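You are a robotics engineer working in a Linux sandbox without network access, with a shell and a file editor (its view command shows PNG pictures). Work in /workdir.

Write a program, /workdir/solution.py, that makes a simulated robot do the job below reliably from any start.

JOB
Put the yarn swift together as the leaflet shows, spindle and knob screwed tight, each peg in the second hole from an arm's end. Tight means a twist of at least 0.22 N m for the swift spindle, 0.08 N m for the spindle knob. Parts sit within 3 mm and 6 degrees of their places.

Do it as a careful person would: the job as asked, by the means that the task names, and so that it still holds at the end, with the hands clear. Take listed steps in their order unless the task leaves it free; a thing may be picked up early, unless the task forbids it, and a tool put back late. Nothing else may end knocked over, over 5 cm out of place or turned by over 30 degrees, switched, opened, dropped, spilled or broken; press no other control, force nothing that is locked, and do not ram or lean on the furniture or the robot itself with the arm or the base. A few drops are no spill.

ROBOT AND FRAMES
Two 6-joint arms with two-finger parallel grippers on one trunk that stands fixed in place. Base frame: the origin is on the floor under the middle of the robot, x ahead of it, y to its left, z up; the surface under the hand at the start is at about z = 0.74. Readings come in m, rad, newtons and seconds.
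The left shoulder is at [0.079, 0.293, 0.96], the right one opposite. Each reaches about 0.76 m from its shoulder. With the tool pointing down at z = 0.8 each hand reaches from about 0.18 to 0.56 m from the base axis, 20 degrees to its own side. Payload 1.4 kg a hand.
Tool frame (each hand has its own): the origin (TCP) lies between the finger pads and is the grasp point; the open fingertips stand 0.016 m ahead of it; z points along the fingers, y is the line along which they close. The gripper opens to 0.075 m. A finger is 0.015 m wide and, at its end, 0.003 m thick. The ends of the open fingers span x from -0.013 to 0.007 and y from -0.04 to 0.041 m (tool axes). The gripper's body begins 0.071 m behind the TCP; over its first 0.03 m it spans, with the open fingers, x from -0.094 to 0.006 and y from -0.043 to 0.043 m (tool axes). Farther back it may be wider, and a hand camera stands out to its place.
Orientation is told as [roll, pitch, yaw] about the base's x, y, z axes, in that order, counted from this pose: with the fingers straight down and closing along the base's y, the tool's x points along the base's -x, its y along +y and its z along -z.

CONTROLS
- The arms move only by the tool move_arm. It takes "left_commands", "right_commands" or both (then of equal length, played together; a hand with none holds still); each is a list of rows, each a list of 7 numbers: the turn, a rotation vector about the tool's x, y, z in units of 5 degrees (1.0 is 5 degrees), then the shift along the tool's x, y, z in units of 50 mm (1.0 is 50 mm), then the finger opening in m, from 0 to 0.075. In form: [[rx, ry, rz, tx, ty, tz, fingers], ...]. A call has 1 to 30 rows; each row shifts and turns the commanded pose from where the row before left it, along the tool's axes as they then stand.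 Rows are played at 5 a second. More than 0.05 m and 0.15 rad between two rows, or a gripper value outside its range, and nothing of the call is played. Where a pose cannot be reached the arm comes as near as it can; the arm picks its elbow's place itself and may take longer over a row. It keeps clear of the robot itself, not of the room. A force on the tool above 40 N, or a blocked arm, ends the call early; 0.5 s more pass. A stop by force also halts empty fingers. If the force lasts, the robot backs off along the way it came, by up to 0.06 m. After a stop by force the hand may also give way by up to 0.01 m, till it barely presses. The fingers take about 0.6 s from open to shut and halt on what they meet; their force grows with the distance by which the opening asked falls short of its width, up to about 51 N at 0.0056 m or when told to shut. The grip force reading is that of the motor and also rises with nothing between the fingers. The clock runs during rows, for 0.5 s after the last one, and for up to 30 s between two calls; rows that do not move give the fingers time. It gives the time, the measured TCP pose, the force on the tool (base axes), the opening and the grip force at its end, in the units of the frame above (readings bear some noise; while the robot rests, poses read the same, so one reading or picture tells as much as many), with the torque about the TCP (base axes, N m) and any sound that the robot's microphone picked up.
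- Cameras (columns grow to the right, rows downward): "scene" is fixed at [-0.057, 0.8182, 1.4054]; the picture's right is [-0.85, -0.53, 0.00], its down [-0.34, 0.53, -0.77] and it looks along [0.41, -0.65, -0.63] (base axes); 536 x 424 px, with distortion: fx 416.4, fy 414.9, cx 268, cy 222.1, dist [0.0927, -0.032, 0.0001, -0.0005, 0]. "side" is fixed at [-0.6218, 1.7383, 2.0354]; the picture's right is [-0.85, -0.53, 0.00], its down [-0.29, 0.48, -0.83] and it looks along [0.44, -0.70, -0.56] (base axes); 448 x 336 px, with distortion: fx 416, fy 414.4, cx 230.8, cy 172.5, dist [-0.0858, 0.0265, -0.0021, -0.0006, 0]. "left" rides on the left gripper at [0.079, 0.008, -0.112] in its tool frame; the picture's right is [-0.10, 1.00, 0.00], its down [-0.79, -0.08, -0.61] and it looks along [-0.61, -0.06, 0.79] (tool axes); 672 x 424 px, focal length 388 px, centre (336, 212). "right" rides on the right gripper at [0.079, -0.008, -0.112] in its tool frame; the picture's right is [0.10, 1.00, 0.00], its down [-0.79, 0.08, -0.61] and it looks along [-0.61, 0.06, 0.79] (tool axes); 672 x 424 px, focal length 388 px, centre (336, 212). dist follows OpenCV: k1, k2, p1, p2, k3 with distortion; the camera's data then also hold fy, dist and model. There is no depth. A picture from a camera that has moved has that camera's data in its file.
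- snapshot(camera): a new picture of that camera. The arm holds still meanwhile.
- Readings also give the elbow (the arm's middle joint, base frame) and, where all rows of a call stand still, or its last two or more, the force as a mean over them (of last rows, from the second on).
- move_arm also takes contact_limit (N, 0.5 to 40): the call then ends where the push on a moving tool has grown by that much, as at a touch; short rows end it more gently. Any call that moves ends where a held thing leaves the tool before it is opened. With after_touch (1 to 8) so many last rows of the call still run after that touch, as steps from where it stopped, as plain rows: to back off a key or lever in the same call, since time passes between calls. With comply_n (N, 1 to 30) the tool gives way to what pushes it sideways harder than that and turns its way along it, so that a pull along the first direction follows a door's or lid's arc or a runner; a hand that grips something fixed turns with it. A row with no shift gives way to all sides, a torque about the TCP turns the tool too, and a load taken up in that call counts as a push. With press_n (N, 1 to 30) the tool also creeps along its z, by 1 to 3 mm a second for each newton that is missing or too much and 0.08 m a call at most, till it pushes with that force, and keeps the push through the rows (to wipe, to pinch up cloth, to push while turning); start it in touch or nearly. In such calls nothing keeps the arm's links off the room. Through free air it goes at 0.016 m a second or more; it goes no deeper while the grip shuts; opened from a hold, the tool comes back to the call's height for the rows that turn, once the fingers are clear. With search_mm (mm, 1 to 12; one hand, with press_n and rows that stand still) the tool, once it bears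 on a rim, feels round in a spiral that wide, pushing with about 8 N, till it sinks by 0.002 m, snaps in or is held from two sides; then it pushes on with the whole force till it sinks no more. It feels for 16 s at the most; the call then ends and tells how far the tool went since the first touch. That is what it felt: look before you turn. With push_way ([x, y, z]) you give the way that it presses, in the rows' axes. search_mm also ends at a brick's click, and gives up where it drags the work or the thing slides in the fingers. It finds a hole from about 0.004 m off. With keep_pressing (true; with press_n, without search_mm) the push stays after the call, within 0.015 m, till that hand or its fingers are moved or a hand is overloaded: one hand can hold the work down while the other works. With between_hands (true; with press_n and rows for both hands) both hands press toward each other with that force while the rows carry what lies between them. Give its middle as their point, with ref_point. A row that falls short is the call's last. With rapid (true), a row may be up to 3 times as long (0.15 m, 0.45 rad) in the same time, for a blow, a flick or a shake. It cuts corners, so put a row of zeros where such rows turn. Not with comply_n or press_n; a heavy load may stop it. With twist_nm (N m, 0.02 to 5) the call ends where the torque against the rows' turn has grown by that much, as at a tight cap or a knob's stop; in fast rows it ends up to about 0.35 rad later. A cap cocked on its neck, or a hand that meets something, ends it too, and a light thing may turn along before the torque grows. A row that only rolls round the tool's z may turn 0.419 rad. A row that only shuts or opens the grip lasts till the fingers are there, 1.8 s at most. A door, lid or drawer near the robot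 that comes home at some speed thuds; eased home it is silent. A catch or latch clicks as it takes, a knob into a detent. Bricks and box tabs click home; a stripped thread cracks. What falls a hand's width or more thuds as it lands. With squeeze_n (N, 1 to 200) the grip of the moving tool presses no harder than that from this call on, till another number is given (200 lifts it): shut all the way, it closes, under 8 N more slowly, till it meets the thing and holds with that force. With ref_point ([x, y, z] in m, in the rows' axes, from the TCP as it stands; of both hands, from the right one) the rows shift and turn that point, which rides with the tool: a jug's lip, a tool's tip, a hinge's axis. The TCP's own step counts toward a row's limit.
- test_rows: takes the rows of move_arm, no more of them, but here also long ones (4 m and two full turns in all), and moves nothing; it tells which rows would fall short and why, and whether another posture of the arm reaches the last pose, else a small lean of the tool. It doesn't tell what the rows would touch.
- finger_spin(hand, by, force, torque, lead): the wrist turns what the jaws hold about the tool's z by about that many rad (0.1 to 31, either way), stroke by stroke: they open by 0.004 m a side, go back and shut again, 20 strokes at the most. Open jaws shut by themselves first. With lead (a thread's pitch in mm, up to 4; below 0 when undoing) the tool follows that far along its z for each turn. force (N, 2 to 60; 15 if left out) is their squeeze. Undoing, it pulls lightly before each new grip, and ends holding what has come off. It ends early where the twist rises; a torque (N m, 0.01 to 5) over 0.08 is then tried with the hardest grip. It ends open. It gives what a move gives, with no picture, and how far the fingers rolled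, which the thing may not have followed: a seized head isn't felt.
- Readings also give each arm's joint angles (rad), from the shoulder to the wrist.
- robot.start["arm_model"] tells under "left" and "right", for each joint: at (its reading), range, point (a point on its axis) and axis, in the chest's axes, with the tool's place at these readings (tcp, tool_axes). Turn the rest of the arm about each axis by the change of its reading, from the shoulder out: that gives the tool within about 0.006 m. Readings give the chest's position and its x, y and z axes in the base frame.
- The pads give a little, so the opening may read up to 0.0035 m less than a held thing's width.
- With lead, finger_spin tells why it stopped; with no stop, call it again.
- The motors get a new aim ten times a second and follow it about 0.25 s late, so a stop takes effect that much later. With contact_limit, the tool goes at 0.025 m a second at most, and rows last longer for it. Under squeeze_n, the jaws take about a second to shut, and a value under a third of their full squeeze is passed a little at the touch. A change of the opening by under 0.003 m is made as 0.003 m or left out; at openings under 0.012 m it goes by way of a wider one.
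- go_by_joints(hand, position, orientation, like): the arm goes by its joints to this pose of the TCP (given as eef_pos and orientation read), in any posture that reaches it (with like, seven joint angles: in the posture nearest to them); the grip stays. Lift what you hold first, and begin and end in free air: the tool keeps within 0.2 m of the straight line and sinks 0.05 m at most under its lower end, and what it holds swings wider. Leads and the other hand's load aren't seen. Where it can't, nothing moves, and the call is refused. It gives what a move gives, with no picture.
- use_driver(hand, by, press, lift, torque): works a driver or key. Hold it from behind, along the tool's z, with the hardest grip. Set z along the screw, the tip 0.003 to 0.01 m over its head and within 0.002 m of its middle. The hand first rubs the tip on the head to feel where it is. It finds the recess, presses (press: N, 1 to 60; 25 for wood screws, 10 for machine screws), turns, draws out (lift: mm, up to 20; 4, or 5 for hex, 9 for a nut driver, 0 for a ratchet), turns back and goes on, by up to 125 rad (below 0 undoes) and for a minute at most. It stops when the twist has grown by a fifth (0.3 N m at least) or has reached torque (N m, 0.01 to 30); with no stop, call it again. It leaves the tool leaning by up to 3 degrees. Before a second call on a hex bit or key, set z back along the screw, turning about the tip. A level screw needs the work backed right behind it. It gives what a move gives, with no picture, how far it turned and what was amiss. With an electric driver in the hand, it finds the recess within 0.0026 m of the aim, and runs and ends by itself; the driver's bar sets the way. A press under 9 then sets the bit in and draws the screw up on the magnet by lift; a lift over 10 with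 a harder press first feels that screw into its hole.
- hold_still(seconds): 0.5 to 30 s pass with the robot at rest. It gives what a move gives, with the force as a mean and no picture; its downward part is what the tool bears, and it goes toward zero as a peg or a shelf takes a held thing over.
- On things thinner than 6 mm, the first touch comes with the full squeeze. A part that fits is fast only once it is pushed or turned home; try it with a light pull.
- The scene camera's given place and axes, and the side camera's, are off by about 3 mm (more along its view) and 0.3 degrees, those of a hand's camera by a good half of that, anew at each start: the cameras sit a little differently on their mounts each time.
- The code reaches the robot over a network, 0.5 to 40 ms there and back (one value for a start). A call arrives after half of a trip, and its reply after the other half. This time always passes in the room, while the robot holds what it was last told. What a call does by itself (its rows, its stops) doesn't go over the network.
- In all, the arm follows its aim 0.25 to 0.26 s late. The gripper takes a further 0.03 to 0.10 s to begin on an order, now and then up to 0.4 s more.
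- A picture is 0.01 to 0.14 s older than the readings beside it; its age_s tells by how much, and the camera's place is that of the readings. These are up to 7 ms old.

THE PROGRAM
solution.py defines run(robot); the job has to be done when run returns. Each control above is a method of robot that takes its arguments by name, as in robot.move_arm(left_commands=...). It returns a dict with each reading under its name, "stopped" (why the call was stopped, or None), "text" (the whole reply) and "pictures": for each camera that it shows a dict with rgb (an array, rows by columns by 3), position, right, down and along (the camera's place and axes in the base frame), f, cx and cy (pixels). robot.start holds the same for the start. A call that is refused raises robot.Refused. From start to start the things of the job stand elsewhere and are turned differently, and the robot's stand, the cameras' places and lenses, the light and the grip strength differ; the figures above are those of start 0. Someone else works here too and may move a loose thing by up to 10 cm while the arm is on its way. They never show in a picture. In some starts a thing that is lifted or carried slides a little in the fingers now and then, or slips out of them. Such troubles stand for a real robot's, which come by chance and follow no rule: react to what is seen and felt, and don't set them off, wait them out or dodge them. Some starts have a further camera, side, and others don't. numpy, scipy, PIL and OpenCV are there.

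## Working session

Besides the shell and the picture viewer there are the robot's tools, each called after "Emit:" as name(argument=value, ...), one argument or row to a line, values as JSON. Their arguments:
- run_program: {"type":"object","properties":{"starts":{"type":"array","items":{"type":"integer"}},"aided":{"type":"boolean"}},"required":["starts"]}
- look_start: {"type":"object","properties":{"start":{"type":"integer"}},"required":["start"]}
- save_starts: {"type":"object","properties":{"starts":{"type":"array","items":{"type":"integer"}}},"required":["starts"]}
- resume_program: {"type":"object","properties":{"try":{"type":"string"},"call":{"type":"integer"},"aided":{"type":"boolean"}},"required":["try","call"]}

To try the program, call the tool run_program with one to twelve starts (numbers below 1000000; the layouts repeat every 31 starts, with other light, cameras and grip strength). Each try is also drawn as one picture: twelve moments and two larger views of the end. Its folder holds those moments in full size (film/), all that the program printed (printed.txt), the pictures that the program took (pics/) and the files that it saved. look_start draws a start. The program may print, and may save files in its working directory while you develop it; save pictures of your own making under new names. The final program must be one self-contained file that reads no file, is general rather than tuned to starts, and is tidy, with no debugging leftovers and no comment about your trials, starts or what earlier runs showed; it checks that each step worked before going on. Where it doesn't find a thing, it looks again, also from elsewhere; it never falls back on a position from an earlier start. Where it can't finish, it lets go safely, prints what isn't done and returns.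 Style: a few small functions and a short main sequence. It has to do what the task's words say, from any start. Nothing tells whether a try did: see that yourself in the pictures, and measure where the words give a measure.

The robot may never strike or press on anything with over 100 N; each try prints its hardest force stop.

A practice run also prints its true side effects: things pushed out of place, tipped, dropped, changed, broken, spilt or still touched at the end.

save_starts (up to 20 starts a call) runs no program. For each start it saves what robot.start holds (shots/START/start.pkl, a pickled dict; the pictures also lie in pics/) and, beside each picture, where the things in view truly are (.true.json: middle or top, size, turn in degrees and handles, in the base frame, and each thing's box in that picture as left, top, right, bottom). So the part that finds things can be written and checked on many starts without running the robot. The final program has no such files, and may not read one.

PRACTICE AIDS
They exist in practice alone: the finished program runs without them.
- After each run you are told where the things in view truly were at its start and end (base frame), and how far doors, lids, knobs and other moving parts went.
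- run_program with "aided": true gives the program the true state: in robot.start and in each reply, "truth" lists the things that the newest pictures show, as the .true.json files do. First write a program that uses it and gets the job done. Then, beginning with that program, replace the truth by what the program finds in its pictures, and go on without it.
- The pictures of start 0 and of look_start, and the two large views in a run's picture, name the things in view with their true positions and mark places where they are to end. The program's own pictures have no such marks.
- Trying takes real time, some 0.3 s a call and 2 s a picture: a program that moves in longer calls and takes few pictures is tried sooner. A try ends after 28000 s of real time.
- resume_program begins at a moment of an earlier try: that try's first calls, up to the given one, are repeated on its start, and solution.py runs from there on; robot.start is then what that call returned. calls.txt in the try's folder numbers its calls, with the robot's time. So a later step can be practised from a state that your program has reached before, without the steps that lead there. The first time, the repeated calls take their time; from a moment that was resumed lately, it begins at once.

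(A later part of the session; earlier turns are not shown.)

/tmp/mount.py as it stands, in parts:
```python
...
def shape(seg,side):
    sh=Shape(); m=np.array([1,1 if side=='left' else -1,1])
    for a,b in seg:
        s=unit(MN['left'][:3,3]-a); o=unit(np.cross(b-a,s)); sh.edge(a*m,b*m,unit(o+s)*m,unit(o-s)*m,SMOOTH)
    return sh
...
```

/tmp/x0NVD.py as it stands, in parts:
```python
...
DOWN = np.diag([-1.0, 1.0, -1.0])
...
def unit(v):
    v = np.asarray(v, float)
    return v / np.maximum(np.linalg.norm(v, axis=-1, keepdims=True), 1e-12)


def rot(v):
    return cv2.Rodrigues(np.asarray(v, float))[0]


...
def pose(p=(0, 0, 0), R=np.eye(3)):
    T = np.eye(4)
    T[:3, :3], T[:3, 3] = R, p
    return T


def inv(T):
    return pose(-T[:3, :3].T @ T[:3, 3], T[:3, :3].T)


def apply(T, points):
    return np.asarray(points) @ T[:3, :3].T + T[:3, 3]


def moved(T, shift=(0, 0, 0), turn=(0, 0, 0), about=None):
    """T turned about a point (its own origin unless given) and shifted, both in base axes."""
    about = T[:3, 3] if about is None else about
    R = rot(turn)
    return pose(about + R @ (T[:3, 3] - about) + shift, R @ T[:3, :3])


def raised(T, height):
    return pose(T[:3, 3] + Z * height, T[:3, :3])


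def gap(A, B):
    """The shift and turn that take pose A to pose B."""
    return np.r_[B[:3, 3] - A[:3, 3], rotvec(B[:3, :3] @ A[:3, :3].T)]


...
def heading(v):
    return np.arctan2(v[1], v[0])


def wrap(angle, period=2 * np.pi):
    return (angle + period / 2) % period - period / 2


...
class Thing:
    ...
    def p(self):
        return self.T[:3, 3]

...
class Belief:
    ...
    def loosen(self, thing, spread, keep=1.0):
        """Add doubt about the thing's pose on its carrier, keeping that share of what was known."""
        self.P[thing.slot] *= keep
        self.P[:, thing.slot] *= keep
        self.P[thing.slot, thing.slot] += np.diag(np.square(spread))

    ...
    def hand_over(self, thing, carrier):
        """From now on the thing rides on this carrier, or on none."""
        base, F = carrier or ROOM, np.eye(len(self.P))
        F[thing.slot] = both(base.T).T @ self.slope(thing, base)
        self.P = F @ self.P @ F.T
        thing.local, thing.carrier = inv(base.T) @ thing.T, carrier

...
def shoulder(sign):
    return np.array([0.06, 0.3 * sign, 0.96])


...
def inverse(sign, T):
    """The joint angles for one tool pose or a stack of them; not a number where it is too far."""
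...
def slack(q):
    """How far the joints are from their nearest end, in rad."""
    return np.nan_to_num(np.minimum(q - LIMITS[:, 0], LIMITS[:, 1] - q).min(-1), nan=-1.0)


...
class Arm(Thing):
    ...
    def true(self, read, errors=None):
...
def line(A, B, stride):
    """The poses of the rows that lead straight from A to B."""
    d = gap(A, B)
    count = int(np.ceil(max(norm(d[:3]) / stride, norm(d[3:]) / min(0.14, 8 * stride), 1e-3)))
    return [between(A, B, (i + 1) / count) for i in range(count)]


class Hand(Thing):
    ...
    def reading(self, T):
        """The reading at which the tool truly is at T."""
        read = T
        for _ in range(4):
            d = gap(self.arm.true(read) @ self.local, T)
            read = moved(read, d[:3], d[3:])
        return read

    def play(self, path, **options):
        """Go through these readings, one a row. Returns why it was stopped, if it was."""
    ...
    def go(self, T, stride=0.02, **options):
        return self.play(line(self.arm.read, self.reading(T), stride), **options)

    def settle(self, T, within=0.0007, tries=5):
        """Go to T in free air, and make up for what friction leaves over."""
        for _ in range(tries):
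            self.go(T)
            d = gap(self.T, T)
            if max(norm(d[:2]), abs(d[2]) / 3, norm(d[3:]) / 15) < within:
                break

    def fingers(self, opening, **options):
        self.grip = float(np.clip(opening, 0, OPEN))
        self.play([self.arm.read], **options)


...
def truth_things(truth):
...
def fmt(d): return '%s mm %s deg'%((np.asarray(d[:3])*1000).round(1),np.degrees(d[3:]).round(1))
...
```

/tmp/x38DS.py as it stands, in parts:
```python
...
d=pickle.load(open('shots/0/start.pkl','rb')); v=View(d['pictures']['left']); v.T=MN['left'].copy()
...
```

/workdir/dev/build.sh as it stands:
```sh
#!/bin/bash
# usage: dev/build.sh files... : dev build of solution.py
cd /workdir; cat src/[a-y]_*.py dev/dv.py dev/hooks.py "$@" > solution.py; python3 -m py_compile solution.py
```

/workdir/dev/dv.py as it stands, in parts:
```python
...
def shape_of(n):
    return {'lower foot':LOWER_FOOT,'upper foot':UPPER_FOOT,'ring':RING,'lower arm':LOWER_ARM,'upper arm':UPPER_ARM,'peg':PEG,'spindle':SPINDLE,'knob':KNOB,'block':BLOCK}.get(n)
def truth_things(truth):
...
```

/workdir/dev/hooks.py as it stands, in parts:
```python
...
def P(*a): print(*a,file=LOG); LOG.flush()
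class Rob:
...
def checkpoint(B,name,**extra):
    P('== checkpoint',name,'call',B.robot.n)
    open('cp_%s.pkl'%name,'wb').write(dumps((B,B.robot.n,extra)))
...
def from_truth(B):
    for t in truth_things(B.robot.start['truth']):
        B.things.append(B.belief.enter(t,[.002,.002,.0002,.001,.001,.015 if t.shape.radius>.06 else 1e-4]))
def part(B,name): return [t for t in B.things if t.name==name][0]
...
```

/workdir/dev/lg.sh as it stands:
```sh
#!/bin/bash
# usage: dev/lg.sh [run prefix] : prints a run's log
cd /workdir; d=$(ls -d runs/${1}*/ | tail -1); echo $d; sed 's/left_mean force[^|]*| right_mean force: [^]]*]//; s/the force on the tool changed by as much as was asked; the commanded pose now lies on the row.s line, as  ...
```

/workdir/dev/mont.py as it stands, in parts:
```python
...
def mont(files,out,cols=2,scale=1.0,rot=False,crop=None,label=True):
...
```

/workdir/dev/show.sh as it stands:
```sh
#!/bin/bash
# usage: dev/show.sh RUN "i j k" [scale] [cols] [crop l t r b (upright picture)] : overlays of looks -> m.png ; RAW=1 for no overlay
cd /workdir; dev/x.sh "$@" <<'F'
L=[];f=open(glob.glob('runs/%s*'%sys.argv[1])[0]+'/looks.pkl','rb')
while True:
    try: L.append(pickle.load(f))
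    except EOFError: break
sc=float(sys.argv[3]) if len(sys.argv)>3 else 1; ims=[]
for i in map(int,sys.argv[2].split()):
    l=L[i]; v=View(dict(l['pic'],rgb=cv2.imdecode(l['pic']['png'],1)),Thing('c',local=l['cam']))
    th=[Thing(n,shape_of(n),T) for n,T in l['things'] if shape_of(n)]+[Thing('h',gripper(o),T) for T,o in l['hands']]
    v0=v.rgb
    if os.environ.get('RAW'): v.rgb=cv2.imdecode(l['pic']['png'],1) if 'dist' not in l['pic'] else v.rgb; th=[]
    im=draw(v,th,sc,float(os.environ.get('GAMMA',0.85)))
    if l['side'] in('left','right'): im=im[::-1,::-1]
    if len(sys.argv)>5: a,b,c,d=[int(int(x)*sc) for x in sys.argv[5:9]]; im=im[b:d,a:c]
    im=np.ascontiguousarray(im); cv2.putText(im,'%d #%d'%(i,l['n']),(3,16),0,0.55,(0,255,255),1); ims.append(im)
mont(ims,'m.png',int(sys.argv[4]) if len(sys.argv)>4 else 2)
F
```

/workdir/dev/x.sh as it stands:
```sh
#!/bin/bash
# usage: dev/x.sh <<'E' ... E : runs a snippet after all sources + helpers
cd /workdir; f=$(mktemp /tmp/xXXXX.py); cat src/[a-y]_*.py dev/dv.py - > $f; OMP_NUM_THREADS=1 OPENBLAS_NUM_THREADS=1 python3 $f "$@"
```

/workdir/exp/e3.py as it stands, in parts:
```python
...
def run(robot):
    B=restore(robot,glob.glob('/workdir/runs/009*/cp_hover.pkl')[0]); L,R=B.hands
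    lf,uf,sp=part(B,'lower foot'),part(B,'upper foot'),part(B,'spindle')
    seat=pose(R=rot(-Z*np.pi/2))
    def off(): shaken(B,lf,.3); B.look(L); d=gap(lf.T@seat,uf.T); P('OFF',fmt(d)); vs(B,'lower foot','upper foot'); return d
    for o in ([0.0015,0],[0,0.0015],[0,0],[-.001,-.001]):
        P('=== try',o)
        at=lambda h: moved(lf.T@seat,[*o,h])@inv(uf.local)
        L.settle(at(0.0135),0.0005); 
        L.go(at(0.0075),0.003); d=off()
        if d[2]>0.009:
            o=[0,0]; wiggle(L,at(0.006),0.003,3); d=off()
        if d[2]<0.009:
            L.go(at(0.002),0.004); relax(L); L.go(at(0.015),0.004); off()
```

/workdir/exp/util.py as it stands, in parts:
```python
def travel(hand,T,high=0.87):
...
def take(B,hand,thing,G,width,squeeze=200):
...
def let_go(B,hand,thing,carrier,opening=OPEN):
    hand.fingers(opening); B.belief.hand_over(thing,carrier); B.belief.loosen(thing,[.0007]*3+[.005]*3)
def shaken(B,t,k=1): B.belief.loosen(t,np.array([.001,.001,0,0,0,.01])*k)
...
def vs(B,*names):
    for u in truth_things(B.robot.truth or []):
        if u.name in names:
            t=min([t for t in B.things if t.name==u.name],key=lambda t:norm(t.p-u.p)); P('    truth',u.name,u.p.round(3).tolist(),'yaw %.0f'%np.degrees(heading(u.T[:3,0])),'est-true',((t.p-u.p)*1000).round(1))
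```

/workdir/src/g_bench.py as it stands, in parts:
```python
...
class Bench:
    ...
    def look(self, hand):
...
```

```bash
cd /workdir; cat > dev/lay.py <<'E'
def layout(s):
    T={}
    for c in ['scene','left','right','side']:
        try: t=json.load(open(f'/workdir/shots/{s}/pics/000_{c}.true.json'))['things']
        except: continue
        for x in t: T.setdefault((x['name'],tuple(x.get('centre',()))),x)
    return list(T.values())
def topdown(things,label='',sc=420,extra=None):
    im=np.full((int(.75*sc),int(1.2*sc),3),255,np.uint8)
    px=lambda p:np.stack([(0.75-np.asarray(p)[...,1])*sc,(0.8-np.asarray(p)[...,0])*sc],-1).astype(np.int32)
    for sg in (1,-1):
        for r in (.49,.6): cv2.circle(im,tuple(px(shoulder(sg)).tolist()),int(r*sc),(220,220,220),1)
    col={'lower foot':(0,120,0),'upper foot':(0,200,120),'lower arm':(200,0,0),'upper arm':(250,150,0),'ring':(120,120,120),'knob':(0,0,255),'spindle':(200,0,200),'peg':(0,0,0),'block':(100,170,220)}
    for t in sorted(things,key=lambda t:t.name!='block'):
        for _,c in t.shape.hulls: cv2.fillConvexPoly(im,cv2.convexHull(px(apply(t.T,c))),col.get(t.name,(180,180,180)))
    for a,b in extra or []: cv2.line(im,tuple(px(a).tolist()),tuple(px(b).tolist()),(0,0,255),1)
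    cv2.putText(im,str(label),(3,16),0,.55,(0,0,0),1); cv2.rectangle(im,(0,0),(im.shape[1]-1,im.shape[0]-1),(0,0,0))
    return im
E
cat dev/lay.py - <<'E' | dev/x.sh
ims=[topdown(truth_things(layout(s)),s,250) for s in range(31)]
mont(ims,'m.png',6)
E
```

```text
(no output)
```

View /workdir/m.png

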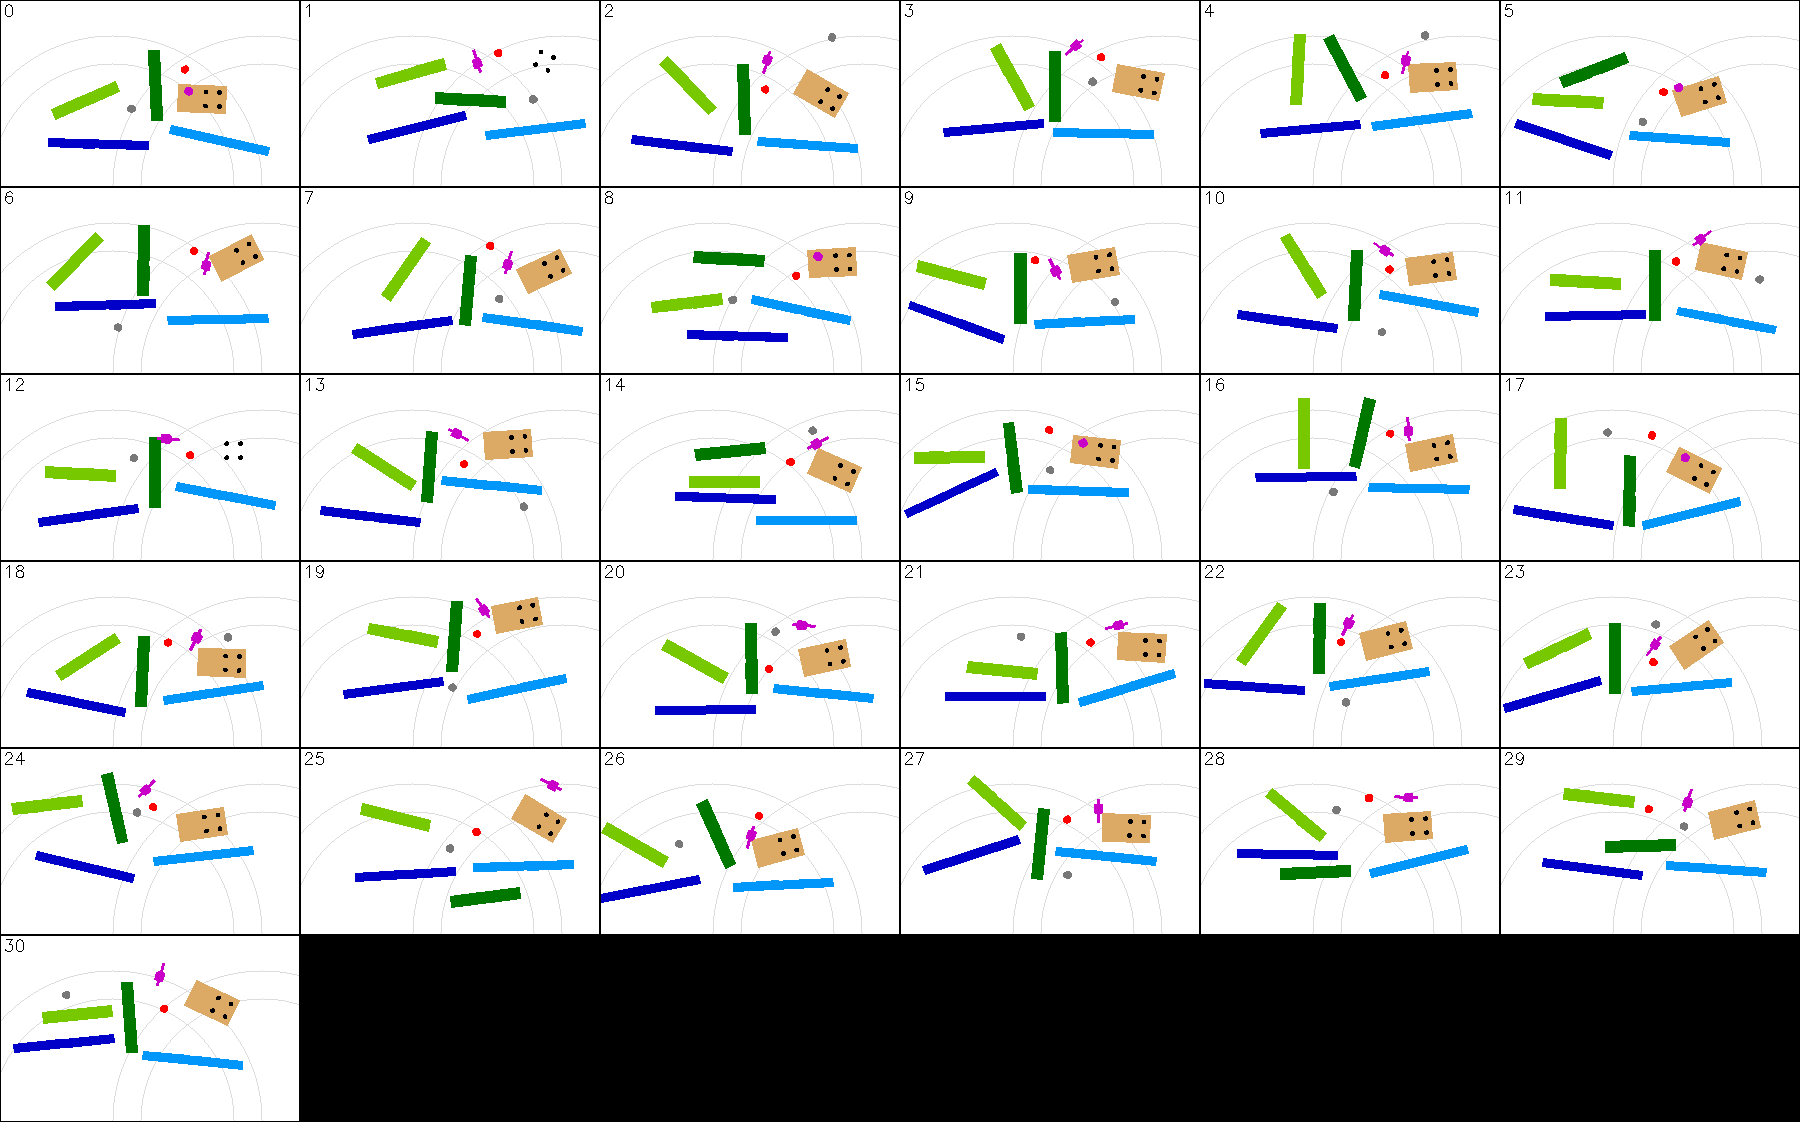

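```bash
cd /workdir; mkdir -p bak; cp -r src bak/src_0740; cat > exp/e4.py <<'E'
def aimed(hand,p,pitch,roll=0.0):
    out=unit((np.asarray(p)-shoulder(hand.sign))*[1,1,0])
    return pose(p,rot(np.cross(out,Z)*pitch)@rot(Z*heading(out))@DOWN@rot(Z*roll))
def lap(B,L,uf,lf,seat):
    S=lf.T@seat; u=S[:3,0]*np.sign(inv(uf.local)[0,3]); v=np.cross(Z,u)
    def at(du,dv,h,pitch,roll):
        return moved(lf.T@seat,(u*du+v*dv+Z*h)/1000,np.radians(np.cross(Z,u)*pitch+np.cross(Z,v)*roll))@inv(uf.local)
    def off(tag):
        shaken(B,lf,.5); B.look(L); d=gap(lf.T@seat,uf.T); P('OFF',tag,'u %.1f v %.1f h %.1f'%(d[:3]@u*1000,d[:3]@v*1000,d[2]*1000),np.degrees(d[3:]).round(1)); vs(B,'lower foot','upper foot')
    travel(L,at(3.5,-10,34,6,0)); off('hover')
    L.go(at(3.5,-10,21,6,0),0.006); off('down')
    L.play([L.reading(at(*a)) for a in [(1,-10,21,6,0),(-2,-10,21,6,0),(-2,-10,20,6,0),(-2,-10,17,4,2),(-1,-10,14,2,5),(0,-10,11,0,8),(0,-8,10.5,0,8)]]); off('stage1')
    L.play([L.reading(at(*a)) for a in [(0,-3,10.5,0,8),(0,1,10.5,0,8),(0,3,10.5,0,8),(0,3,9,0,7),(0,3,6,0,4),(0,2,3,0,1),(0,1,0,0,0),(0,0,-2,0,0)]]); off('stage2')
def shapes(B):
    L,R=B.hands; sp=part(B,'spindle'); kn=part(B,'knob')
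    peg=min([t for t in B.things if t.name=='peg'],key=lambda t:t.p[0]+t.p[1])
    for hand,t,dz,pitch,w in ((R,peg,0.005,0.75,0.016),(L,sp,-0.005,0.6,0.035)):
        G=inv(t.T)@aimed(hand,t.p+Z*dz,pitch)
        travel(hand,t.T@G@pose([0,0,-0.07]),0.9); B.look(hand)
        hand.go(t.T@G@pose([0,0,-0.03])); B.look(hand)
        hand.settle(t.T@G,0.001,2); B.look(hand)
        hand.fingers(0,squeeze_n=20); B.belief.hand_over(t,hand); B.belief.loosen(t,[.002]*3+[.02]*3); B.look(hand)
        hand.go(raised(hand.T,0.04),0.005); B.look(hand)
        hand.go(moved(hand.T,[-.03,.05*hand.sign,.04])); B.look(hand)
        hand.go(moved(hand.T,turn=Z*0.5*hand.sign)); B.look(hand)
def run(robot):
    B=Bench(Rob(robot)); from_truth(B); L,R=B.hands
    P(os.getcwd())
    B.look(L); B.look(R)
    lf,uf,sp=part(B,'lower foot'),part(B,'upper foot'),part(B,'spindle')
    if lf.p[0]>0.4: return shapes(B)
    travel(L,pose([0.36,0.23,0.88],rot(Z*1.2)@DOWN)); B.look(L)
    G=inv(uf.T)@pose(uf.p+[0.035,0,0.008],rot(Z*wrap(heading(uf.T[:3,0]),np.pi))@DOWN)
    G=moved(G,turn=-Z*0); P(G.round(3)); G[1,3]=0
    W=uf.T@G; out=W[:3,1]; G=inv(uf.T)@moved(W,turn=np.cross(X,Z)*0.25)
    take(B,L,uf,G,0.044)
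    L.go(raised(L.T,0.05))
    seats=[pose(R=rot(Z*k*np.pi/2)) for k in (1,-1)]
    seat=max(seats,key=lambda s:slack(inverse(1,raised(lf.T@s,0.03)@inv(uf.local))))
    lap(B,L,uf,lf,seat)
    checkpoint(B,'lap')
    let_go(B,L,uf,lf)
    L.go(raised(L.T,0.06)); B.look(L); P('off',fmt(gap(lf.T@seat,uf.T))); vs(B,'lower foot','upper foot')
E
dev/build.sh exp/util.py exp/e4.py; cat dev/lay.py - <<'E' | dev/x.sh
th={t.name:t for t in truth_things(layout(17))}; uf=th['upper foot']; lf=th['lower foot']
W=pose(uf.p+[0.035,0,0.008],rot(Z*wrap(heading(uf.T[:3,0]),np.pi))@DOWN); W=moved(W,turn=np.cross(X,Z)*0.25); G=inv(uf.T)@W
print(inverse(1,W),inverse(1,raised(W,.05)))
for k in (1,-1): print(inverse(1,raised(lf.T@pose(R=rot(Z*k*np.pi/2)),0.03)@G))
E
```

```text
[-0.43  1.05  1.11  0.75  1.47 -0.43] [-0.43  0.98  1.04  0.89  1.47 -0.43]
[ 0.37  0.32  2.26  0.47  1.34 -1.21]
[0.12 0.3  2.29 0.59 1.82 1.68]
```

Emit:
run_program(
  starts=[17,48,79,0],
  aided=true,
)

```text
start 17: the program ran to its end; ended at 32 s after 25 calls; force stops 0; side effects: none; picture: runs/011_start17/film.png
truly, at the start (base frame, m): lower swift foot middle [0.332, 0.231, 0.752], turned -1.0 degrees; upper swift foot middle [0.481, 0.509, 0.752], turned 179.0 degrees; bearing ring middle [0.566, 0.32, 0.745], turned 154.0 degrees; swift arm middle [0.225, 0.497, 0.748], turned -99.0 degrees; swift arm middle [0.241, -0.016, 0.748], turned -76.0 degrees; yarn peg middle [0.383, -0.028, 0.805], turned -117.0 degrees; yarn peg middle [0.433, -0.054, 0.805], turned -117.0 degrees; yarn peg middle [0.358, -0.077, 0.805], turned -117.0 degrees; yarn peg middle [0.408, -0.103, 0.805], turned -117.0 degrees; swift spindle middle [0.465, 0.009, 0.795], turned -117.0 degrees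; spindle knob middle [0.554, 0.142, 0.751], turned -9.0 degrees; red t-shirt middle [0.395, -0.619, 0.742], its own corners (two of the hem, then the upper outer ends) [[0.178, -0.487, 0.742], [0.204, -0.787, 0.743], [0.516, -0.84, 0.743], [0.476, -0.381, 0.743]], the middle of its top edge [0.574, -0.604, 0.742], 100% lying open; peg block middle [0.415, -0.027, 0.755], turned -117.0 degrees; leaflet middle [0.734, 0.23, 0.873], turned -90.0 degrees
truly, at the end (base frame, m): lower swift foot middle [0.333, 0.231, 0.752], turned -1.0 degrees; upper swift foot middle [0.332, 0.231, 0.752], turned 89.0 degrees; bearing ring middle [0.566, 0.32, 0.745], turned 154.0 degrees; swift arm middle [0.225, 0.497, 0.748], turned -99.0 degrees; swift arm middle [0.241, -0.016, 0.748], turned -76.0 degrees; yarn peg middle [0.383, -0.028, 0.805], turned -117.0 degrees; yarn peg middle [0.433, -0.054, 0.805], turned -117.0 degrees; yarn peg middle [0.358, -0.077, 0.805], turned -117.0 degrees; yarn peg middle [0.408, -0.103, 0.805], turned -117.0 degrees; swift spindle middle [0.465, 0.009, 0.795], turned -117.0 degrees; spindle knob middle [0.554, 0.142, 0.751], turned -9.0 degrees; peg block middle [0.415, -0.027, 0.755], turned -117.0 degrees; red t-shirt middle [0.395, -0.619, 0.742], its own corners (two of the hem, then the upper outer ends) [[0.178, -0.487, 0.742], [0.204, -0.787, 0.743], [0.516, -0.84, 0.743], [0.476, -0.381, 0.743]], the middle of its top edge [0.574, -0.604, 0.742], 100% lying open; leaflet middle [0.734, 0.23, 0.873], turned -90.0 degrees

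start 48: the program ran to its end; ended at 32 s after 24 calls; force stops 0; side effects: none; picture: runs/011_start48/film.png
truly, at the start (base frame, m): lower swift foot middle [0.332, 0.231, 0.752], turned -1.0 degrees; upper swift foot middle [0.481, 0.509, 0.752], turned 179.0 degrees; bearing ring middle [0.566, 0.32, 0.745], turned 154.0 degrees; swift arm middle [0.225, 0.497, 0.748], turned -99.0 degrees; swift arm middle [0.241, -0.016, 0.748], turned -76.0 degrees; yarn peg middle [0.383, -0.028, 0.805], turned -117.0 degrees; yarn peg middle [0.433, -0.054, 0.805], turned -117.0 degrees; yarn peg middle [0.358, -0.077, 0.805], turned -117.0 degrees; yarn peg middle [0.408, -0.103, 0.805], turned -117.0 degrees; swift spindle middle [0.465, 0.009, 0.795], turned -117.0 degrees; spindle knob middle [0.554, 0.142, 0.751], turned -9.0 degrees; red t-shirt middle [0.395, -0.619, 0.742], its own corners (two of the hem, then the upper outer ends) [[0.178, -0.487, 0.742], [0.204, -0.787, 0.743], [0.516, -0.84, 0.743], [0.476, -0.381, 0.743]], the middle of its top edge [0.574, -0.604, 0.742], 100% lying open; peg block middle [0.415, -0.027, 0.755], turned -117.0 degrees; leaflet middle [0.734, 0.23, 0.873], turned -90.0 degrees
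truly, at the end (base frame, m): lower swift foot middle [0.332, 0.231, 0.752], turned -1.0 degrees; upper swift foot middle [0.323, 0.232, 0.759], turned 89.0 degrees; bearing ring middle [0.566, 0.32, 0.745], turned 154.0 degrees; swift arm middle [0.225, 0.497, 0.748], turned -99.0 degrees; swift arm middle [0.241, -0.016, 0.748], turned -76.0 degrees; yarn peg middle [0.383, -0.028, 0.805], turned -117.0 degrees; yarn peg middle [0.433, -0.054, 0.805], turned -117.0 degrees; yarn peg middle [0.358, -0.077, 0.805], turned -117.0 degrees; yarn peg middle [0.408, -0.103, 0.805], turned -117.0 degrees; swift spindle middle [0.465, 0.009, 0.795], turned -117.0 degrees; spindle knob middle [0.554, 0.142, 0.751], turned -9.0 degrees; peg block middle [0.415, -0.027, 0.755], turned -117.0 degrees; red t-shirt middle [0.395, -0.619, 0.742], its own corners (two of the hem, then the upper outer ends) [[0.178, -0.487, 0.742], [0.204, -0.787, 0.743], [0.516, -0.84, 0.743], [0.476, -0.381, 0.743]], the middle of its top edge [0.574, -0.604, 0.742], 100% lying open; leaflet middle [0.734, 0.23, 0.873], turned -90.0 degrees

start 79: the program ran to its end; ended at 32 s after 25 calls; force stops 0; side effects: none; picture: runs/011_start79/film.png
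truly, at the start (base frame, m): lower swift foot middle [0.332, 0.231, 0.752], turned -1.0 degrees; upper swift foot middle [0.482, 0.509, 0.752], turned 179.0 degrees; bearing ring middle [0.566, 0.32, 0.745], turned 154.0 degrees; swift arm middle [0.225, 0.497, 0.748], turned -99.0 degrees; swift arm middle [0.241, -0.016, 0.748], turned -76.0 degrees; yarn peg middle [0.383, -0.028, 0.805], turned -117.0 degrees; yarn peg middle [0.433, -0.054, 0.805], turned -117.0 degrees; yarn peg middle [0.358, -0.077, 0.805], turned -117.0 degrees; yarn peg middle [0.407, -0.103, 0.805], turned -117.0 degrees; swift spindle middle [0.465, 0.008, 0.795], turned -117.0 degrees; spindle knob middle [0.554, 0.142, 0.751], turned -9.0 degrees; red t-shirt middle [0.395, -0.62, 0.742], its own corners (two of the hem, then the upper outer ends) [[0.177, -0.487, 0.742], [0.204, -0.787, 0.743], [0.516, -0.84, 0.743], [0.475, -0.381, 0.743]], the middle of its top edge [0.574, -0.604, 0.742], 100% lying open; peg block middle [0.415, -0.028, 0.755], turned -117.0 degrees; leaflet middle [0.734, 0.23, 0.873], turned -90.0 degrees
truly, at the end (base frame, m): lower swift foot middle [0.332, 0.231, 0.752], turned -1.0 degrees; upper swift foot middle [0.51, 0.578, 0.752], turned -178.0 degrees; bearing ring middle [0.566, 0.32, 0.745], turned 154.0 degrees; swift arm middle [0.225, 0.497, 0.748], turned -99.0 degrees; swift arm middle [0.241, -0.016, 0.748], turned -76.0 degrees; yarn peg middle [0.383, -0.028, 0.805], turned -117.0 degrees; yarn peg middle [0.433, -0.054, 0.805], turned -117.0 degrees; yarn peg middle [0.358, -0.077, 0.805], turned -117.0 degrees; yarn peg middle [0.407, -0.103, 0.805], turned -117.0 degrees; swift spindle middle [0.465, 0.008, 0.795], turned -117.0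 degrees; spindle knob middle [0.554, 0.142, 0.751], turned -9.0 degrees; peg block middle [0.415, -0.028, 0.755], turned -117.0 degrees; red t-shirt middle [0.395, -0.62, 0.742], its own corners (two of the hem, then the upper outer ends) [[0.177, -0.487, 0.742], [0.204, -0.787, 0.743], [0.516, -0.84, 0.743], [0.475, -0.381, 0.743]], the middle of its top edge [0.574, -0.604, 0.742], 100% lying open; leaflet middle [0.734, 0.23, 0.873], turned -90.0 degrees

start 0: the program ran to its end; ended at 39 s after 31 calls; force stops 0; side effects: swift spindle is still touched; swift peg3 is still touched; picture: runs/011_start0/film.png
truly, at the start (base frame, m): lower swift foot middle [0.457, 0.128, 0.752], turned -178.0 degrees; upper swift foot middle [0.398, 0.408, 0.752], turned 114.0 degrees; bearing ring middle [0.365, 0.224, 0.745], turned 70.0 degrees; swift arm middle [0.223, 0.357, 0.748], turned 88.0 degrees; swift arm middle [0.238, -0.128, 0.748], turned -103.0 degrees; yarn peg middle [0.376, -0.072, 0.805], turned -92.0 degrees; yarn peg middle [0.432, -0.074, 0.805], turned -92.0 degrees; yarn peg middle [0.374, -0.127, 0.805], turned -92.0 degrees; yarn peg middle [0.429, -0.129, 0.805], turned -92.0 degrees; swift spindle middle [0.435, -0.005, 0.795], turned -92.0 degrees; spindle knob middle [0.522, 0.011, 0.751], turned -37.0 degrees; peg block middle [0.404, -0.058, 0.755], turned -92.0 degrees; leaflet middle [0.734, 0.13, 0.873], turned -90.0 degrees
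truly, at the end (base frame, m): lower swift foot middle [0.457, 0.128, 0.752], turned -178.0 degrees; upper swift foot middle [0.398, 0.408, 0.752], turned 114.0 degrees; bearing ring middle [0.365, 0.224, 0.745], turned 70.0 degrees; swift arm middle [0.223, 0.357, 0.748], turned 88.0 degrees; swift arm middle [0.238, -0.128, 0.748], turned -103.0 degrees; yarn peg middle [0.375, -0.072, 0.805], turned -92.0 degrees; yarn peg middle [0.431, -0.074, 0.805], turned -92.0 degrees; yarn peg middle [0.343, -0.177, 0.885], turned -121.0 degrees; yarn peg middle [0.429, -0.129, 0.805], turned -92.0 degrees; swift spindle middle [0.405, 0.047, 0.869], turned -64.0 degrees; spindle knob middle [0.522, 0.011, 0.751], turned -37.0 degrees; peg block middle [0.404, -0.058, 0.755], turned -92.0 degrees; leaflet middle [0.734, 0.13, 0.873], turned -90.0 degrees
```

```bash
cd /workdir; dev/lg.sh 011_start17 170; dev/lg.sh 011_start48 170 | tail -32; dev/lg.sh 011_start0 170
```

```text
runs/011_start17/
/workdir/runs/011_start17
 look 0 left Lfoot(7.1,5.5,-3.4|2.1) Ufoot(-2.1,0.6,3.7|0.9) block(-0.7,-0.3,1.0|0.2) spindle(-0.2,0.3,-0.1|0.0) ring(-0.2,0.6,-0.0|0.0) peg(-0.1,0.1,-0.0|0.0) knob(-0.7,
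 look 1 right Uarm(29.1,17.2,8.1|5.7) block(-0.2,0.0,-0.9|0.8) peg(0.1,0.1,0.1|0.0) peg.
   #3 5.7s l 19r  [0.3634,0.2292,0.8807] F [-1.9,0.7,-0.4] M [-0.03,-0.01,-0.03] g 0.0750 0 
 look 2 left Lfoot(-2.1,-1.0,-0.6|0.2) Larm(-0.2,0.3,-0.0|0.1) knob(0.7,0.3,0.2|0.0) Ufoot(-0.1,-0.3,-0.7|0.1)
[[ 1.    0.    0.   -0.04]
 [-0.   -1.    0.   -0.  ]
 [ 0.   -0.   -1.    0.01]
 [ 0.    0.    0.    1.  ]]
   #5 11.7s l 26r  [0.5177,0.5098,0.8161] F [-1.8,-0.9,0.7] M [-0.03,0.0,0.01] g 0.0750 0 
 look 3 left Ufoot(-1.2,3.5,-1.1|0.2) ring(-0.2,0.3,-0.7|0.2)
   #7 12.9s l 3r  [0.5175,0.5122,0.7739] F [0.2,-0.7,0.7] M [0.02,0.0,-0.01] g 0.0750 0 
 look 4 left Ufoot(-0.4,-0.2,-0.0|0.1) ring(-0.2,-0.1,-0.3|0.1)
   #9 13.8s l 1r  [0.5145,0.5114,0.7612] F [-2.0,-2.0,0.6] M [-0.04,0.0,-0.02] g 0.0750 0 
   #10 14.5s l 1r  [0.5152,0.5123,0.7603] F [-1.3,-0.8,0.3] M [0.03,0.04,0.0] g 0.0750 0 
 look 5 left Ufoot(0.1,-0.2,0.1|0.1) ring(-0.2,-0.1,0.1|0.0)
   #12 16.1s l 1r {'squeeze_n': 200} [0.5154,0.5123,0.7604] F [-0.4,-1.6,0.0] M [-0.01,0.04,0.0] g 0.0438 54 
held [-1.1  0.  -1.7] mm [-0.  -0.1 -0. ] deg
 look 6 left Ufoot(0.1,-0.0,0.1|0.2) ring(-0.0,-0.0,-0.1|0.0)
held [-1.2  0.  -1.8] mm [-0.1 -0.2 -0.2] deg
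   #14 17.7s l 3r  [0.5122,0.5102,0.8009] F [-4.3,-2.5,-1.7] M [0.04,-0.08,0.01] g 0.0438 54 
   #15 22.6s l 22r  [0.3268,0.1928,0.7913] F [0.7,0.3,-1.6] M [-0.05,0.03,-0.03] g 0.0438 54 
 look 7 left Lfoot(0.1,-1.8,1.5|0.2) Uarm(-1.7,-0.5,0.3|0.2) Ufoot(0.0,-0.0,-0.0|0.2) block(-0.7,-0.4,0.9|0.2) spindle(-0.5,0.3,-0.4|0.1)
OFF hover u 0.2 v -5.2 h 35.8 [ 6.4 -0.7  0.4]
    truth lower foot [0.332,0.231,0.752] yaw -1 est-true [ 0.4  0.  -0. ]
    truth upper foot [0.328,0.231,0.788] yaw 89 est-true [-0.8 -0.1 -0.3]
   #17 24.2s l 3r  [0.3229,0.1914,0.7796] F [-1.1,1.8,2.9] M [-0.01,0.1,-0.04] g 0.0438 54 
 look 8 left Lfoot(-1.6,-1.0,0.1|0.1) Uarm(0.1,-0.6,0.2|0.1) Ufoot(0.0,0.0,0.1|0.2) block(-0.6,-0.5,-0.1|0.1) spindle(-0.4,0.1,-0.4|0.1)
OFF down u 0.5 v -7.2 h 24.1 [ 6.5 -0.4 -0. ]
    truth lower foot [0.332,0.231,0.752] yaw -1 est-true [-0.2 -0.3 -0. ]
    truth upper foot [0.325,0.231,0.777] yaw 89 est-true [-0.4 -0.6 -0.9]
   #19 26.5s l 7r  [0.3195,0.1938,0.7668] F [-2.0,-0.5,1.6] M [-0.01,-0.01,0.04] g 0.0438 54 
 look 9 left Lfoot(0.5,1.5,0.6|0.2) Uarm(0.2,0.1,0.2|0.0) Ufoot(0.1,-0.1,0.5|0.1) block(0.5,0.4,0.1|0.1) spindle.
OFF stage1 u 1.2 v -11.3 h 9.1 [ 0.9  8.  -0.4]
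    truth lower foot [0.332,0.231,0.752] yaw -1 est-true [-0.4  0.  -0. ]
    truth upper foot [0.321,0.231,0.762] yaw 88 est-true [-0.7 -1.  -0.9]
   #21 29.0s l 8r  [0.3305,0.1933,0.7588] F [-2.0,-0.3,6.1] M [-0.04,-0.12,0.0] g 0.0438 54 
 look 10 left Lfoot(0.3,-0.3,0.2|0.1) Uarm(0.1,0.1,0.1|0.0) Ufoot(0.0,-0.2,0.2|0.4) block(-0.7,-0.4,-0.3|0.1) spindle(-0.1,-0.0,0.0|0.0)
OFF stage2 u 1.2 v -0.3 h -0.3 [-0.2  1.3  0.1]
    truth lower foot [0.333,0.231,0.752] yaw -1 est-true [-1. -0. -0.]
    truth upper foot [0.332,0.231,0.753] yaw 89 est-true [-0.3 -1.2 -1.3]
== checkpoint lap call 22
   #23 30.2s l 1r  [0.3181,0.1953,0.7603] F [-2.4,0.1,9.4] M [0.0,-0.2,0.04] g 0.0744 0 
   #24 31.6s l 4r  [0.3279,0.1929,0.8125] F [1.4,-0.5,-0.8] M [-0.01,0.03,-0.01] g 0.0748 0 
 look 11 left Uarm(-0.3,-0.2,0.1|0.0) Lfoot(0.1,-0.2,0.1|0.1) Ufoot(11.9,-0.5,-0.8|0.3) block(-0.5,-0.2,0.3|0.1) peg. peg.
off [-1.6  0.5  1.4] mm [0.3 3.8 0.4] deg
    truth lower foot [0.333,0.231,0.752] yaw -1 est-true [-0.9 -0.  -0. ]
    truth upper foot [0.332,0.231,0.752] yaw 89 est-true [-1.5  0.4  1.3]
   #11 15.9s l 1r {'squeeze_n': 200} [0.5173,0.511,0.7614] F [-1.7,-1.1,0.4] M [0.05,-0.02,-0.02] g 0.0438 54 
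held [ 0.5  0.1 -0.7] mm [-0.1 -0.2 -0. ] deg
 look 6 left Ufoot(-0.5,0.1,0.4|0.2) ring(-0.1,-0.0,0.0|0.0)
held [ 0.9  0.2 -1.2] mm [-0.1 -0.1  0.1] deg
   #13 17.2s l 3r  [0.5146,0.5101,0.799] F [0.3,-0.1,-2.4] M [0.02,-0.09,0.0] g 0.0438 53 
   #14 22.3s l 23r  [0.3274,0.1881,0.7918] F [0.3,-0.2,-0.7] M [-0.07,0.01,0.03] g 0.0438 54 
 look 7 left Lfoot(-0.8,0.1,0.3|0.4) Uarm(-4.2,-1.5,2.2|0.7) Ufoot(0.0,0.1,0.0|0.0) block(-2.5,-1.3,-1.3|0.3) spindle.
OFF hover u 2.7 v -6.4 h 34.8 [ 6.1 -1.1  0.3]
    truth lower foot [0.332,0.231,0.752] yaw -1 est-true [-1.2 -0.2 -0.5]
    truth upper foot [0.329,0.229,0.788] yaw 89 est-true [-4.6 -0.9 -1.7]
   #16 24.0s l 3r  [0.3252,0.188,0.7796] F [-0.5,0.1,-1.5] M [-0.04,0.0,-0.02] g 0.0438 54 
 look 8 left Lfoot(0.1,-0.7,-0.1|0.1) Uarm(-0.4,-0.2,0.1|0.0) Ufoot(0.0,0.0,0.0|0.0) block(-0.7,-0.5,0.0|0.1) spindle(-0.6,-0.0,0.1|0.0)
OFF down u 2.3 v -8.2 h 22.7 [ 6.4 -0.6 -0.1]
    truth lower foot [0.332,0.231,0.752] yaw -1 est-true [-0.9 -0.4 -0.6]
    truth upper foot [0.328,0.23,0.776] yaw 89 est-true [-5.  -1.6 -1.9]
   #18 26.5s l 7r  [0.3243,0.192,0.7722] F [-2.4,-0.4,1.0] M [-0.02,-0.08,0.0] g 0.0438 54 
 look 9 left Lfoot(-4.3,0.6,0.1|0.3) Uarm(0.6,0.1,0.2|0.1) Ufoot(0.0,0.0,0.1|0.0) block(-0.1,0.1,-0.8|0.2) spindle.
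OFF stage1 u 0.9 v -7.3 h 13.0 [0.2 8.  0. ]
    truth lower foot [0.332,0.231,0.752] yaw -1 est-true [-3.5  0.  -0.6]
    truth upper foot [0.326,0.232,0.766] yaw 89 est-true [-4.7 -1.9 -1.5]
   #20 29.0s l 8r  [0.3238,0.1922,0.7702] F [-3.4,-0.1,14.8] M [0.17,-0.19,0.03] g 0.0438 54 
 look 10 left Lfoot(1.1,-0.5,-1.6|1.0) Uarm(0.6,0.3,0.1|0.1) Ufoot(0.0,0.1,0.1|0.0) block(0.7,0.7,1.1|0.2) spindle.
OFF stage2 u 0.1 v -8.2 h 11.5 [-0.9  2.7  0.8]
    truth lower foot [0.332,0.231,0.753] yaw -1 est-true [-3.5 -1.3 -2. ]
    truth upper foot [0.325,0.231,0.764] yaw 89 est-true [-4.7 -1.3 -1.6]
== checkpoint lap call 21
   #22 30.4s l 1r  [0.3346,0.1917,0.7621] F [-0.5,-0.8,0.2] M [0.01,0.01,0.05] g 0.0748 0 
   #23 31.5s l 3r  [0.3298,0.1932,0.8171] F [0.3,-0.2,-0.8] M [-0.05,-0.05,-0.03] g 0.0748 0 
 look 11 left Uarm(-1.1,-0.9,2.0|0.3) Lfoot(-0.2,0.6,0.1|0.1) Ufoot(-11.4,-0.3,2.1|0.2) block(-1.0,0.2,-0.8|0.1) peg. peg.
off [-6.2 -1.   3.7] mm [-1.  -0.4  0.4] deg
    truth lower foot [0.332,0.231,0.752] yaw -1 est-true [-3.3 -1.1 -0.9]
    truth upper foot [0.323,0.232,0.759] yaw 89 est-true [-0.5 -3.1 -4.2]
runs/011_start0/
/workdir/runs/011_start0
 look 0 left Lfoot(4.0,-17.9,-6.5|2.9) Ufoot(-4.7,4.2,5.9|0.9) block(-4.3,-1.0,10.1|1.4) spindle(-0.2,-0.1,0.1|0.1) peg(-0.8,-0.9,0.1|0.1) ring(-0.7,2.4,0.3|0.0) peg. peg
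 look 1 right Lfoot(21.1,-21.7,-6.9|7.2) block(1.7,-0.4,0.9|0.5) peg(0.1,-0.3,0.0|0.0) peg(0.1,-0.2,0.0|0.0) peg(1.1,-0.5,0.1|0.0) peg(-0.2,0.5,0.2|0.1) Uarm(0.1,-0.6,-0.
   #3 5.8s r 17r  [0.3264,-0.1543,0.8629] F [-0.3,-0.3,1.3] M [-0.05,0.11,0.0] g 0.0750 0 
 look 2 right Lfoot(4.2,1.3,1.9|1.1) block(0.8,1.9,0.0|0.2) peg(-0.7,0.2,0.1|0.0) peg(-0.1,0.1,0.1|0.0) peg(-0.2,0.1,0.0|0.0) peg(0.2,-0.2,-0.0|0.0) Ufoot(0.1,-0.1,-0.2|0
   #5 7.5s r 3r  [0.3559,-0.1402,0.8231] F [-2.0,-0.8,-0.2] M [-0.03,0.01,-0.03] g 0.0750 0 
 look 3 right block(-0.0,0.4,0.2|0.1) Lfoot(0.1,-0.0,0.1|0.1) peg! peg(-0.1,0.1,0.1|0.0) peg(0.1,-0.1,0.0|0.0) peg(-0.0,0.0,-0.0|0.0) Ufoot(0.2,-0.1,-0.1|0.0) knob(0.0,0.
   #7 8.9s r 2r  [0.3725,-0.1298,0.8042] F [-1.4,-1.0,1.3] M [-0.03,0.04,-0.01] g 0.0750 0 
   #8 9.7s r 1r  [0.3742,-0.1281,0.8044] F [-0.1,0.4,0.0] M [-0.04,-0.01,-0.03] g 0.0750 0 
 look 4 right block(-0.9,0.7,0.0|0.0) Lfoot(-0.1,0.1,0.0|0.1) peg! peg(0.0,0.1,-0.1|0.0) peg(-0.0,0.0,-0.0|0.0) peg(-0.1,-0.1,0.1|0.0) Ufoot(-0.0,0.0,0.0|0.0) knob(-0.0,0
   #10 14.3s r 1r {'squeeze_n': 20} [0.3758,-0.1272,0.8055] F [-0.2,0.5,0.2] M [0.0,0.01,0.0] g 0.0122 17 
 look 5 right block(0.6,-0.8,0.2|0.1) Lfoot(0.5,-0.3,-0.0|0.1) spindle(0.1,-0.0,-0.0|0.0) peg(0.5,-0.1,-0.0|0.0) peg(-2.9,-1.2,1.9|0.3) peg(0.0,0.2,-0.0|0.0) Ufoot(0.4,-0
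   #12 17.2s r 9r  [0.3736,-0.1285,0.842] F [-0.1,0.5,-1.7] M [0.04,-0.03,0.01] g 0.0121 18 
 look 6 right Lfoot(-0.2,0.3,0.9|0.1) block(0.0,0.4,-0.1|0.1) peg(-0.4,-0.0,0.0|0.0) peg(0.1,0.0,0.1|0.0) spindle(-0.0,0.0,-0.0|0.0) Ufoot(-0.1,-0.0,-0.1|0.0) peg! peg(0.
   #14 19.0s r 4r  [0.3481,-0.1765,0.8877] F [0.1,0.7,-0.7] M [0.04,-0.03,0.01] g 0.0121 18 
 look 7 right Lfoot(0.2,-0.7,-1.0|0.1) block(-0.1,-0.1,0.0|0.0) peg(0.0,-0.0,-0.0|0.0) peg(-0.1,0.2,-0.0|0.0) peg(-0.1,0.1,-0.0|0.0) spindle(0.0,0.1,0.1|0.0) Ufoot(-0.1,-
   #16 20.9s r 4r  [0.3473,-0.1788,0.8858] F [-0.3,-1.2,-0.8] M [0.01,0.01,0.04] g 0.0121 18 
 look 8 right spindle(0.5,0.7,0.8|0.1) block(0.2,-0.1,-0.3|0.1) peg(-0.0,-0.1,-0.1|0.0) peg(-0.1,0.1,0.0|0.0) peg(-0.0,0.1,0.1|0.1) Lfoot(-0.0,-0.0,-0.2|0.0) peg! knob(0.
   #18 25.3s l 17r  [0.4012,0.0142,0.8527] F [0.4,0.3,1.4] M [0.02,0.01,0.0] g 0.0750 0 
 look 9 left block(0.5,0.7,3.4|0.5) spindle(-0.3,-0.3,-0.2|0.1) peg(0.4,0.2,0.0|0.1) knob(-0.0,0.0,-0.0|0.0) peg(-0.2,-0.1,0.1|0.0) peg(2.9,0.0,-2.7|1.1) peg(0.0,-0.3,0.5
   #20 27.1s l 3r  [0.4176,0.0017,0.8181] F [-2.0,0.8,0.5] M [-0.02,0.0,0.03] g 0.0750 0 
 look 10 left block(0.4,1.7,-0.5|0.1) spindle(-0.0,0.0,-0.4|0.1) peg(0.1,0.0,-0.0|0.0) knob(0.1,0.1,0.0|0.0) peg(0.0,0.0,0.0|0.0) peg. Lfoot.
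   #22 28.4s l 2r  [0.4348,-0.0095,0.796] F [-1.7,0.7,0.8] M [0.03,-0.02,-0.01] g 0.0750 0 
 look 11 left block(0.1,0.3,-0.1|0.1) spindle! peg(-0.0,-0.0,-0.0|0.0) knob(-0.0,0.1,-0.1|0.0) peg. peg.
   #24 31.7s l 1r {'squeeze_n': 20} [0.4372,-0.0106,0.7963] F [-0.5,-1.6,1.0] M [0.07,-0.06,0.0] g 0.0337 19 
 look 12 left block(0.3,0.3,0.1|0.0) peg(0.1,0.0,0.2|0.0) spindle! knob(0.0,0.1,0.0|0.0) peg(0.6,0.2,-0.0|0.0) peg(0.3,0.2,-0.0|0.0)
   #26 34.7s l 9r  [0.436,-0.0086,0.8253] F [0.6,-0.7,-0.9] M [0.01,0.02,0.0] g 0.0337 19 
 look 13 left block(0.3,0.6,0.5|0.1) peg(-0.3,-0.0,0.3|0.1) spindle(3.2,-3.0,-2.3|0.6) knob(0.2,-0.3,0.2|0.1) peg(0.3,0.1,-0.0|0.0) peg(0.2,0.1,-0.0|0.0)
   #28 36.6s l 4r  [0.4086,0.0388,0.8681] F [1.7,-1.7,-1.0] M [0.0,-0.05,0.03] g 0.0337 19 
 look 14 left block(0.4,0.6,0.5|0.2) spindle(0.6,-0.7,-0.4|0.6) peg(0.1,0.0,0.2|0.1) peg(0.1,0.0,0.1|0.0) peg(0.1,0.1,-0.0|0.0) knob(0.1,-0.2,0.1|0.0) Lfoot(-0.1,0.2,0.0|
   #30 38.5s l 4r  [0.406,0.0413,0.8684] F [0.6,-0.9,-0.4] M [0.04,0.01,-0.02] g 0.0337 19 
 look 15 left Lfoot(-0.4,-0.5,-0.4|0.1) spindle! block(-0.6,-0.1,-0.2|0.1) peg(-0.7,0.0,0.3|0.1) peg(0.1,0.1,-0.1|0.0) peg! knob(-0.0,-0.0,-0.0|0.0)
```

```bash
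cd /workdir; head -c 1500 runs/011_start17/calls.txt; echo; cat exp/m1.py; dev/show.sh 011_start48 "6 7 8 9" 1.3 2
```

```text
1 0.4 s snapshot
2 1.2 s snapshot
3 5.7 s move_arm
4 5.7 s snapshot
5 11.7 s move_arm
6 11.7 s snapshot
7 12.9 s move_arm
8 12.9 s snapshot
9 13.8 s move_arm
10 14.5 s move_arm
11 14.5 s snapshot
12 16.1 s move_arm
13 16.1 s snapshot
14 17.7 s move_arm
15 22.6 s move_arm
16 22.6 s snapshot
17 24.2 s move_arm
18 24.2 s snapshot
19 26.5 s move_arm
20 26.5 s snapshot
21 29.0 s move_arm
22 29.0 s snapshot
23 30.2 s move_arm
24 31.6 s move_arm
25 31.6 s snapshot

np.set_printoptions(suppress=True,linewidth=200,precision=2)
def Tof(read,side):
    return pose(read[side+'_eef_pos'],Rotation.from_euler('xyz',read[side+'_orientation']).as_matrix()@DOWN)
def run(robot):
    F=open('log.txt','w')
    def P(*a): print(*a,file=F); F.flush()
    try: P('read test',open('/workdir/NOTES.md').read()[:30])
    except Exception as e: P('no read',e)
    side='left'; sg=1; S=dict(aim=Tof(robot.start,side),r=robot.start)
    def play(path,g=0.075,**kw):
        rows=[]
        for T in path:
            d=inv(S['aim'])@T; rows.append([*map(float,np.degrees(rotvec(d))/5),*map(float,d[:3,3]/0.05),g]); S['aim']=T
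        S['r']=robot.move_arm(left_commands=rows,**kw)
    def line(T,step=0.03):
        d=gap(S['aim'],T); n=int(max(1,np.ceil(norm(d[:3])/step),np.ceil(norm(d[3:])/0.12)))
        return [between(S['aim'],T,(i+1)/n) for i in range(n)]
    def show(tag):
        R=Tof(S['r'],side); g=gap(S['aim'],R)
        P(tag,'t %.1f'%S['r']['time_s'],'mm',g[:3]*1000,'deg',np.degrees(g[3:]),'q',(inverse(sg,R)-inverse(sg,S['aim']))*1000,'F',S['r']['left_contact_force'],S['r']['stopped'])
    def hold(t=0.5): S['r']=robot.hold_still(seconds=t)
    home=pose([0.42,0.36,0.86],DOWN)
    play(line(home)); show('home')
    for i in range(3): hold(); show('hold')
    for s in [1]*6+[-1]*10:
        play([moved(S['aim'],X*0.001*s)]); R=Tof(S['r'],side); P('step',(S['aim'][:3,3]-home[:3,3])*1000,(R[:3,3]-home[:3,3])*1000)
    rng=np.random.default_rng(0)
    pat=np.array([1,1,-1,1,1,1.])
    for name,amps in [('alt8',[(-1)**i*0.04*(1-i/8) for i in range(9)]),('alt12',[(-1)**i*0.03*(1-i/12) for i in range(13)]),
                      ('slow',np.repeat([(-1)**i*0.02*(1-i/5) for i in range(6)],2)),('none',[0]*5)]:
        for k in range(5):
            T=moved(home,rng.uniform(-.04,.04,3),rng.uniform(-.15,.15,3))
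            q=inverse(sg,T)
            play(line(T)+[forward(sg,q+a*pat)[0] for a in amps]); show(name)
            if k<2: hold(); show('  hold')
    play(line(pose([0.42,0.36,0.78],DOWN))); show('low')
    play(line(pose([0.42,0.36,0.74],DOWN),0.004),contact_limit=4); show('touch'); P(S['r']['text'])
    hold(); show('hold')
    S['aim']=Tof(S['r'],side)
    T=raised(S['aim'],0.02); q=inverse(sg,T)
    play(line(T)+[forward(sg,q+a*pat)[0] for a in [(-1)**i*0.04*(1-i/8) for i in range(9)]]); show('up')
    play(line(raised(S['aim'],-0.015),0.004),press_n=6); show('press'); P(S['r']['text'])
    play([S['aim']]*5,press_n=6); show('press'); P(S['r']['text'])
    hold(); show('hold')
    S['aim']=Tof(S['r'],side)
    T=raised(S['aim'],0.02); q=inverse(sg,T)
    play(line(T)+[forward(sg,q+a*pat)[0] for a in [(-1)**i*0.04*(1-i/8) for i in range(9)]]); show('up')
```

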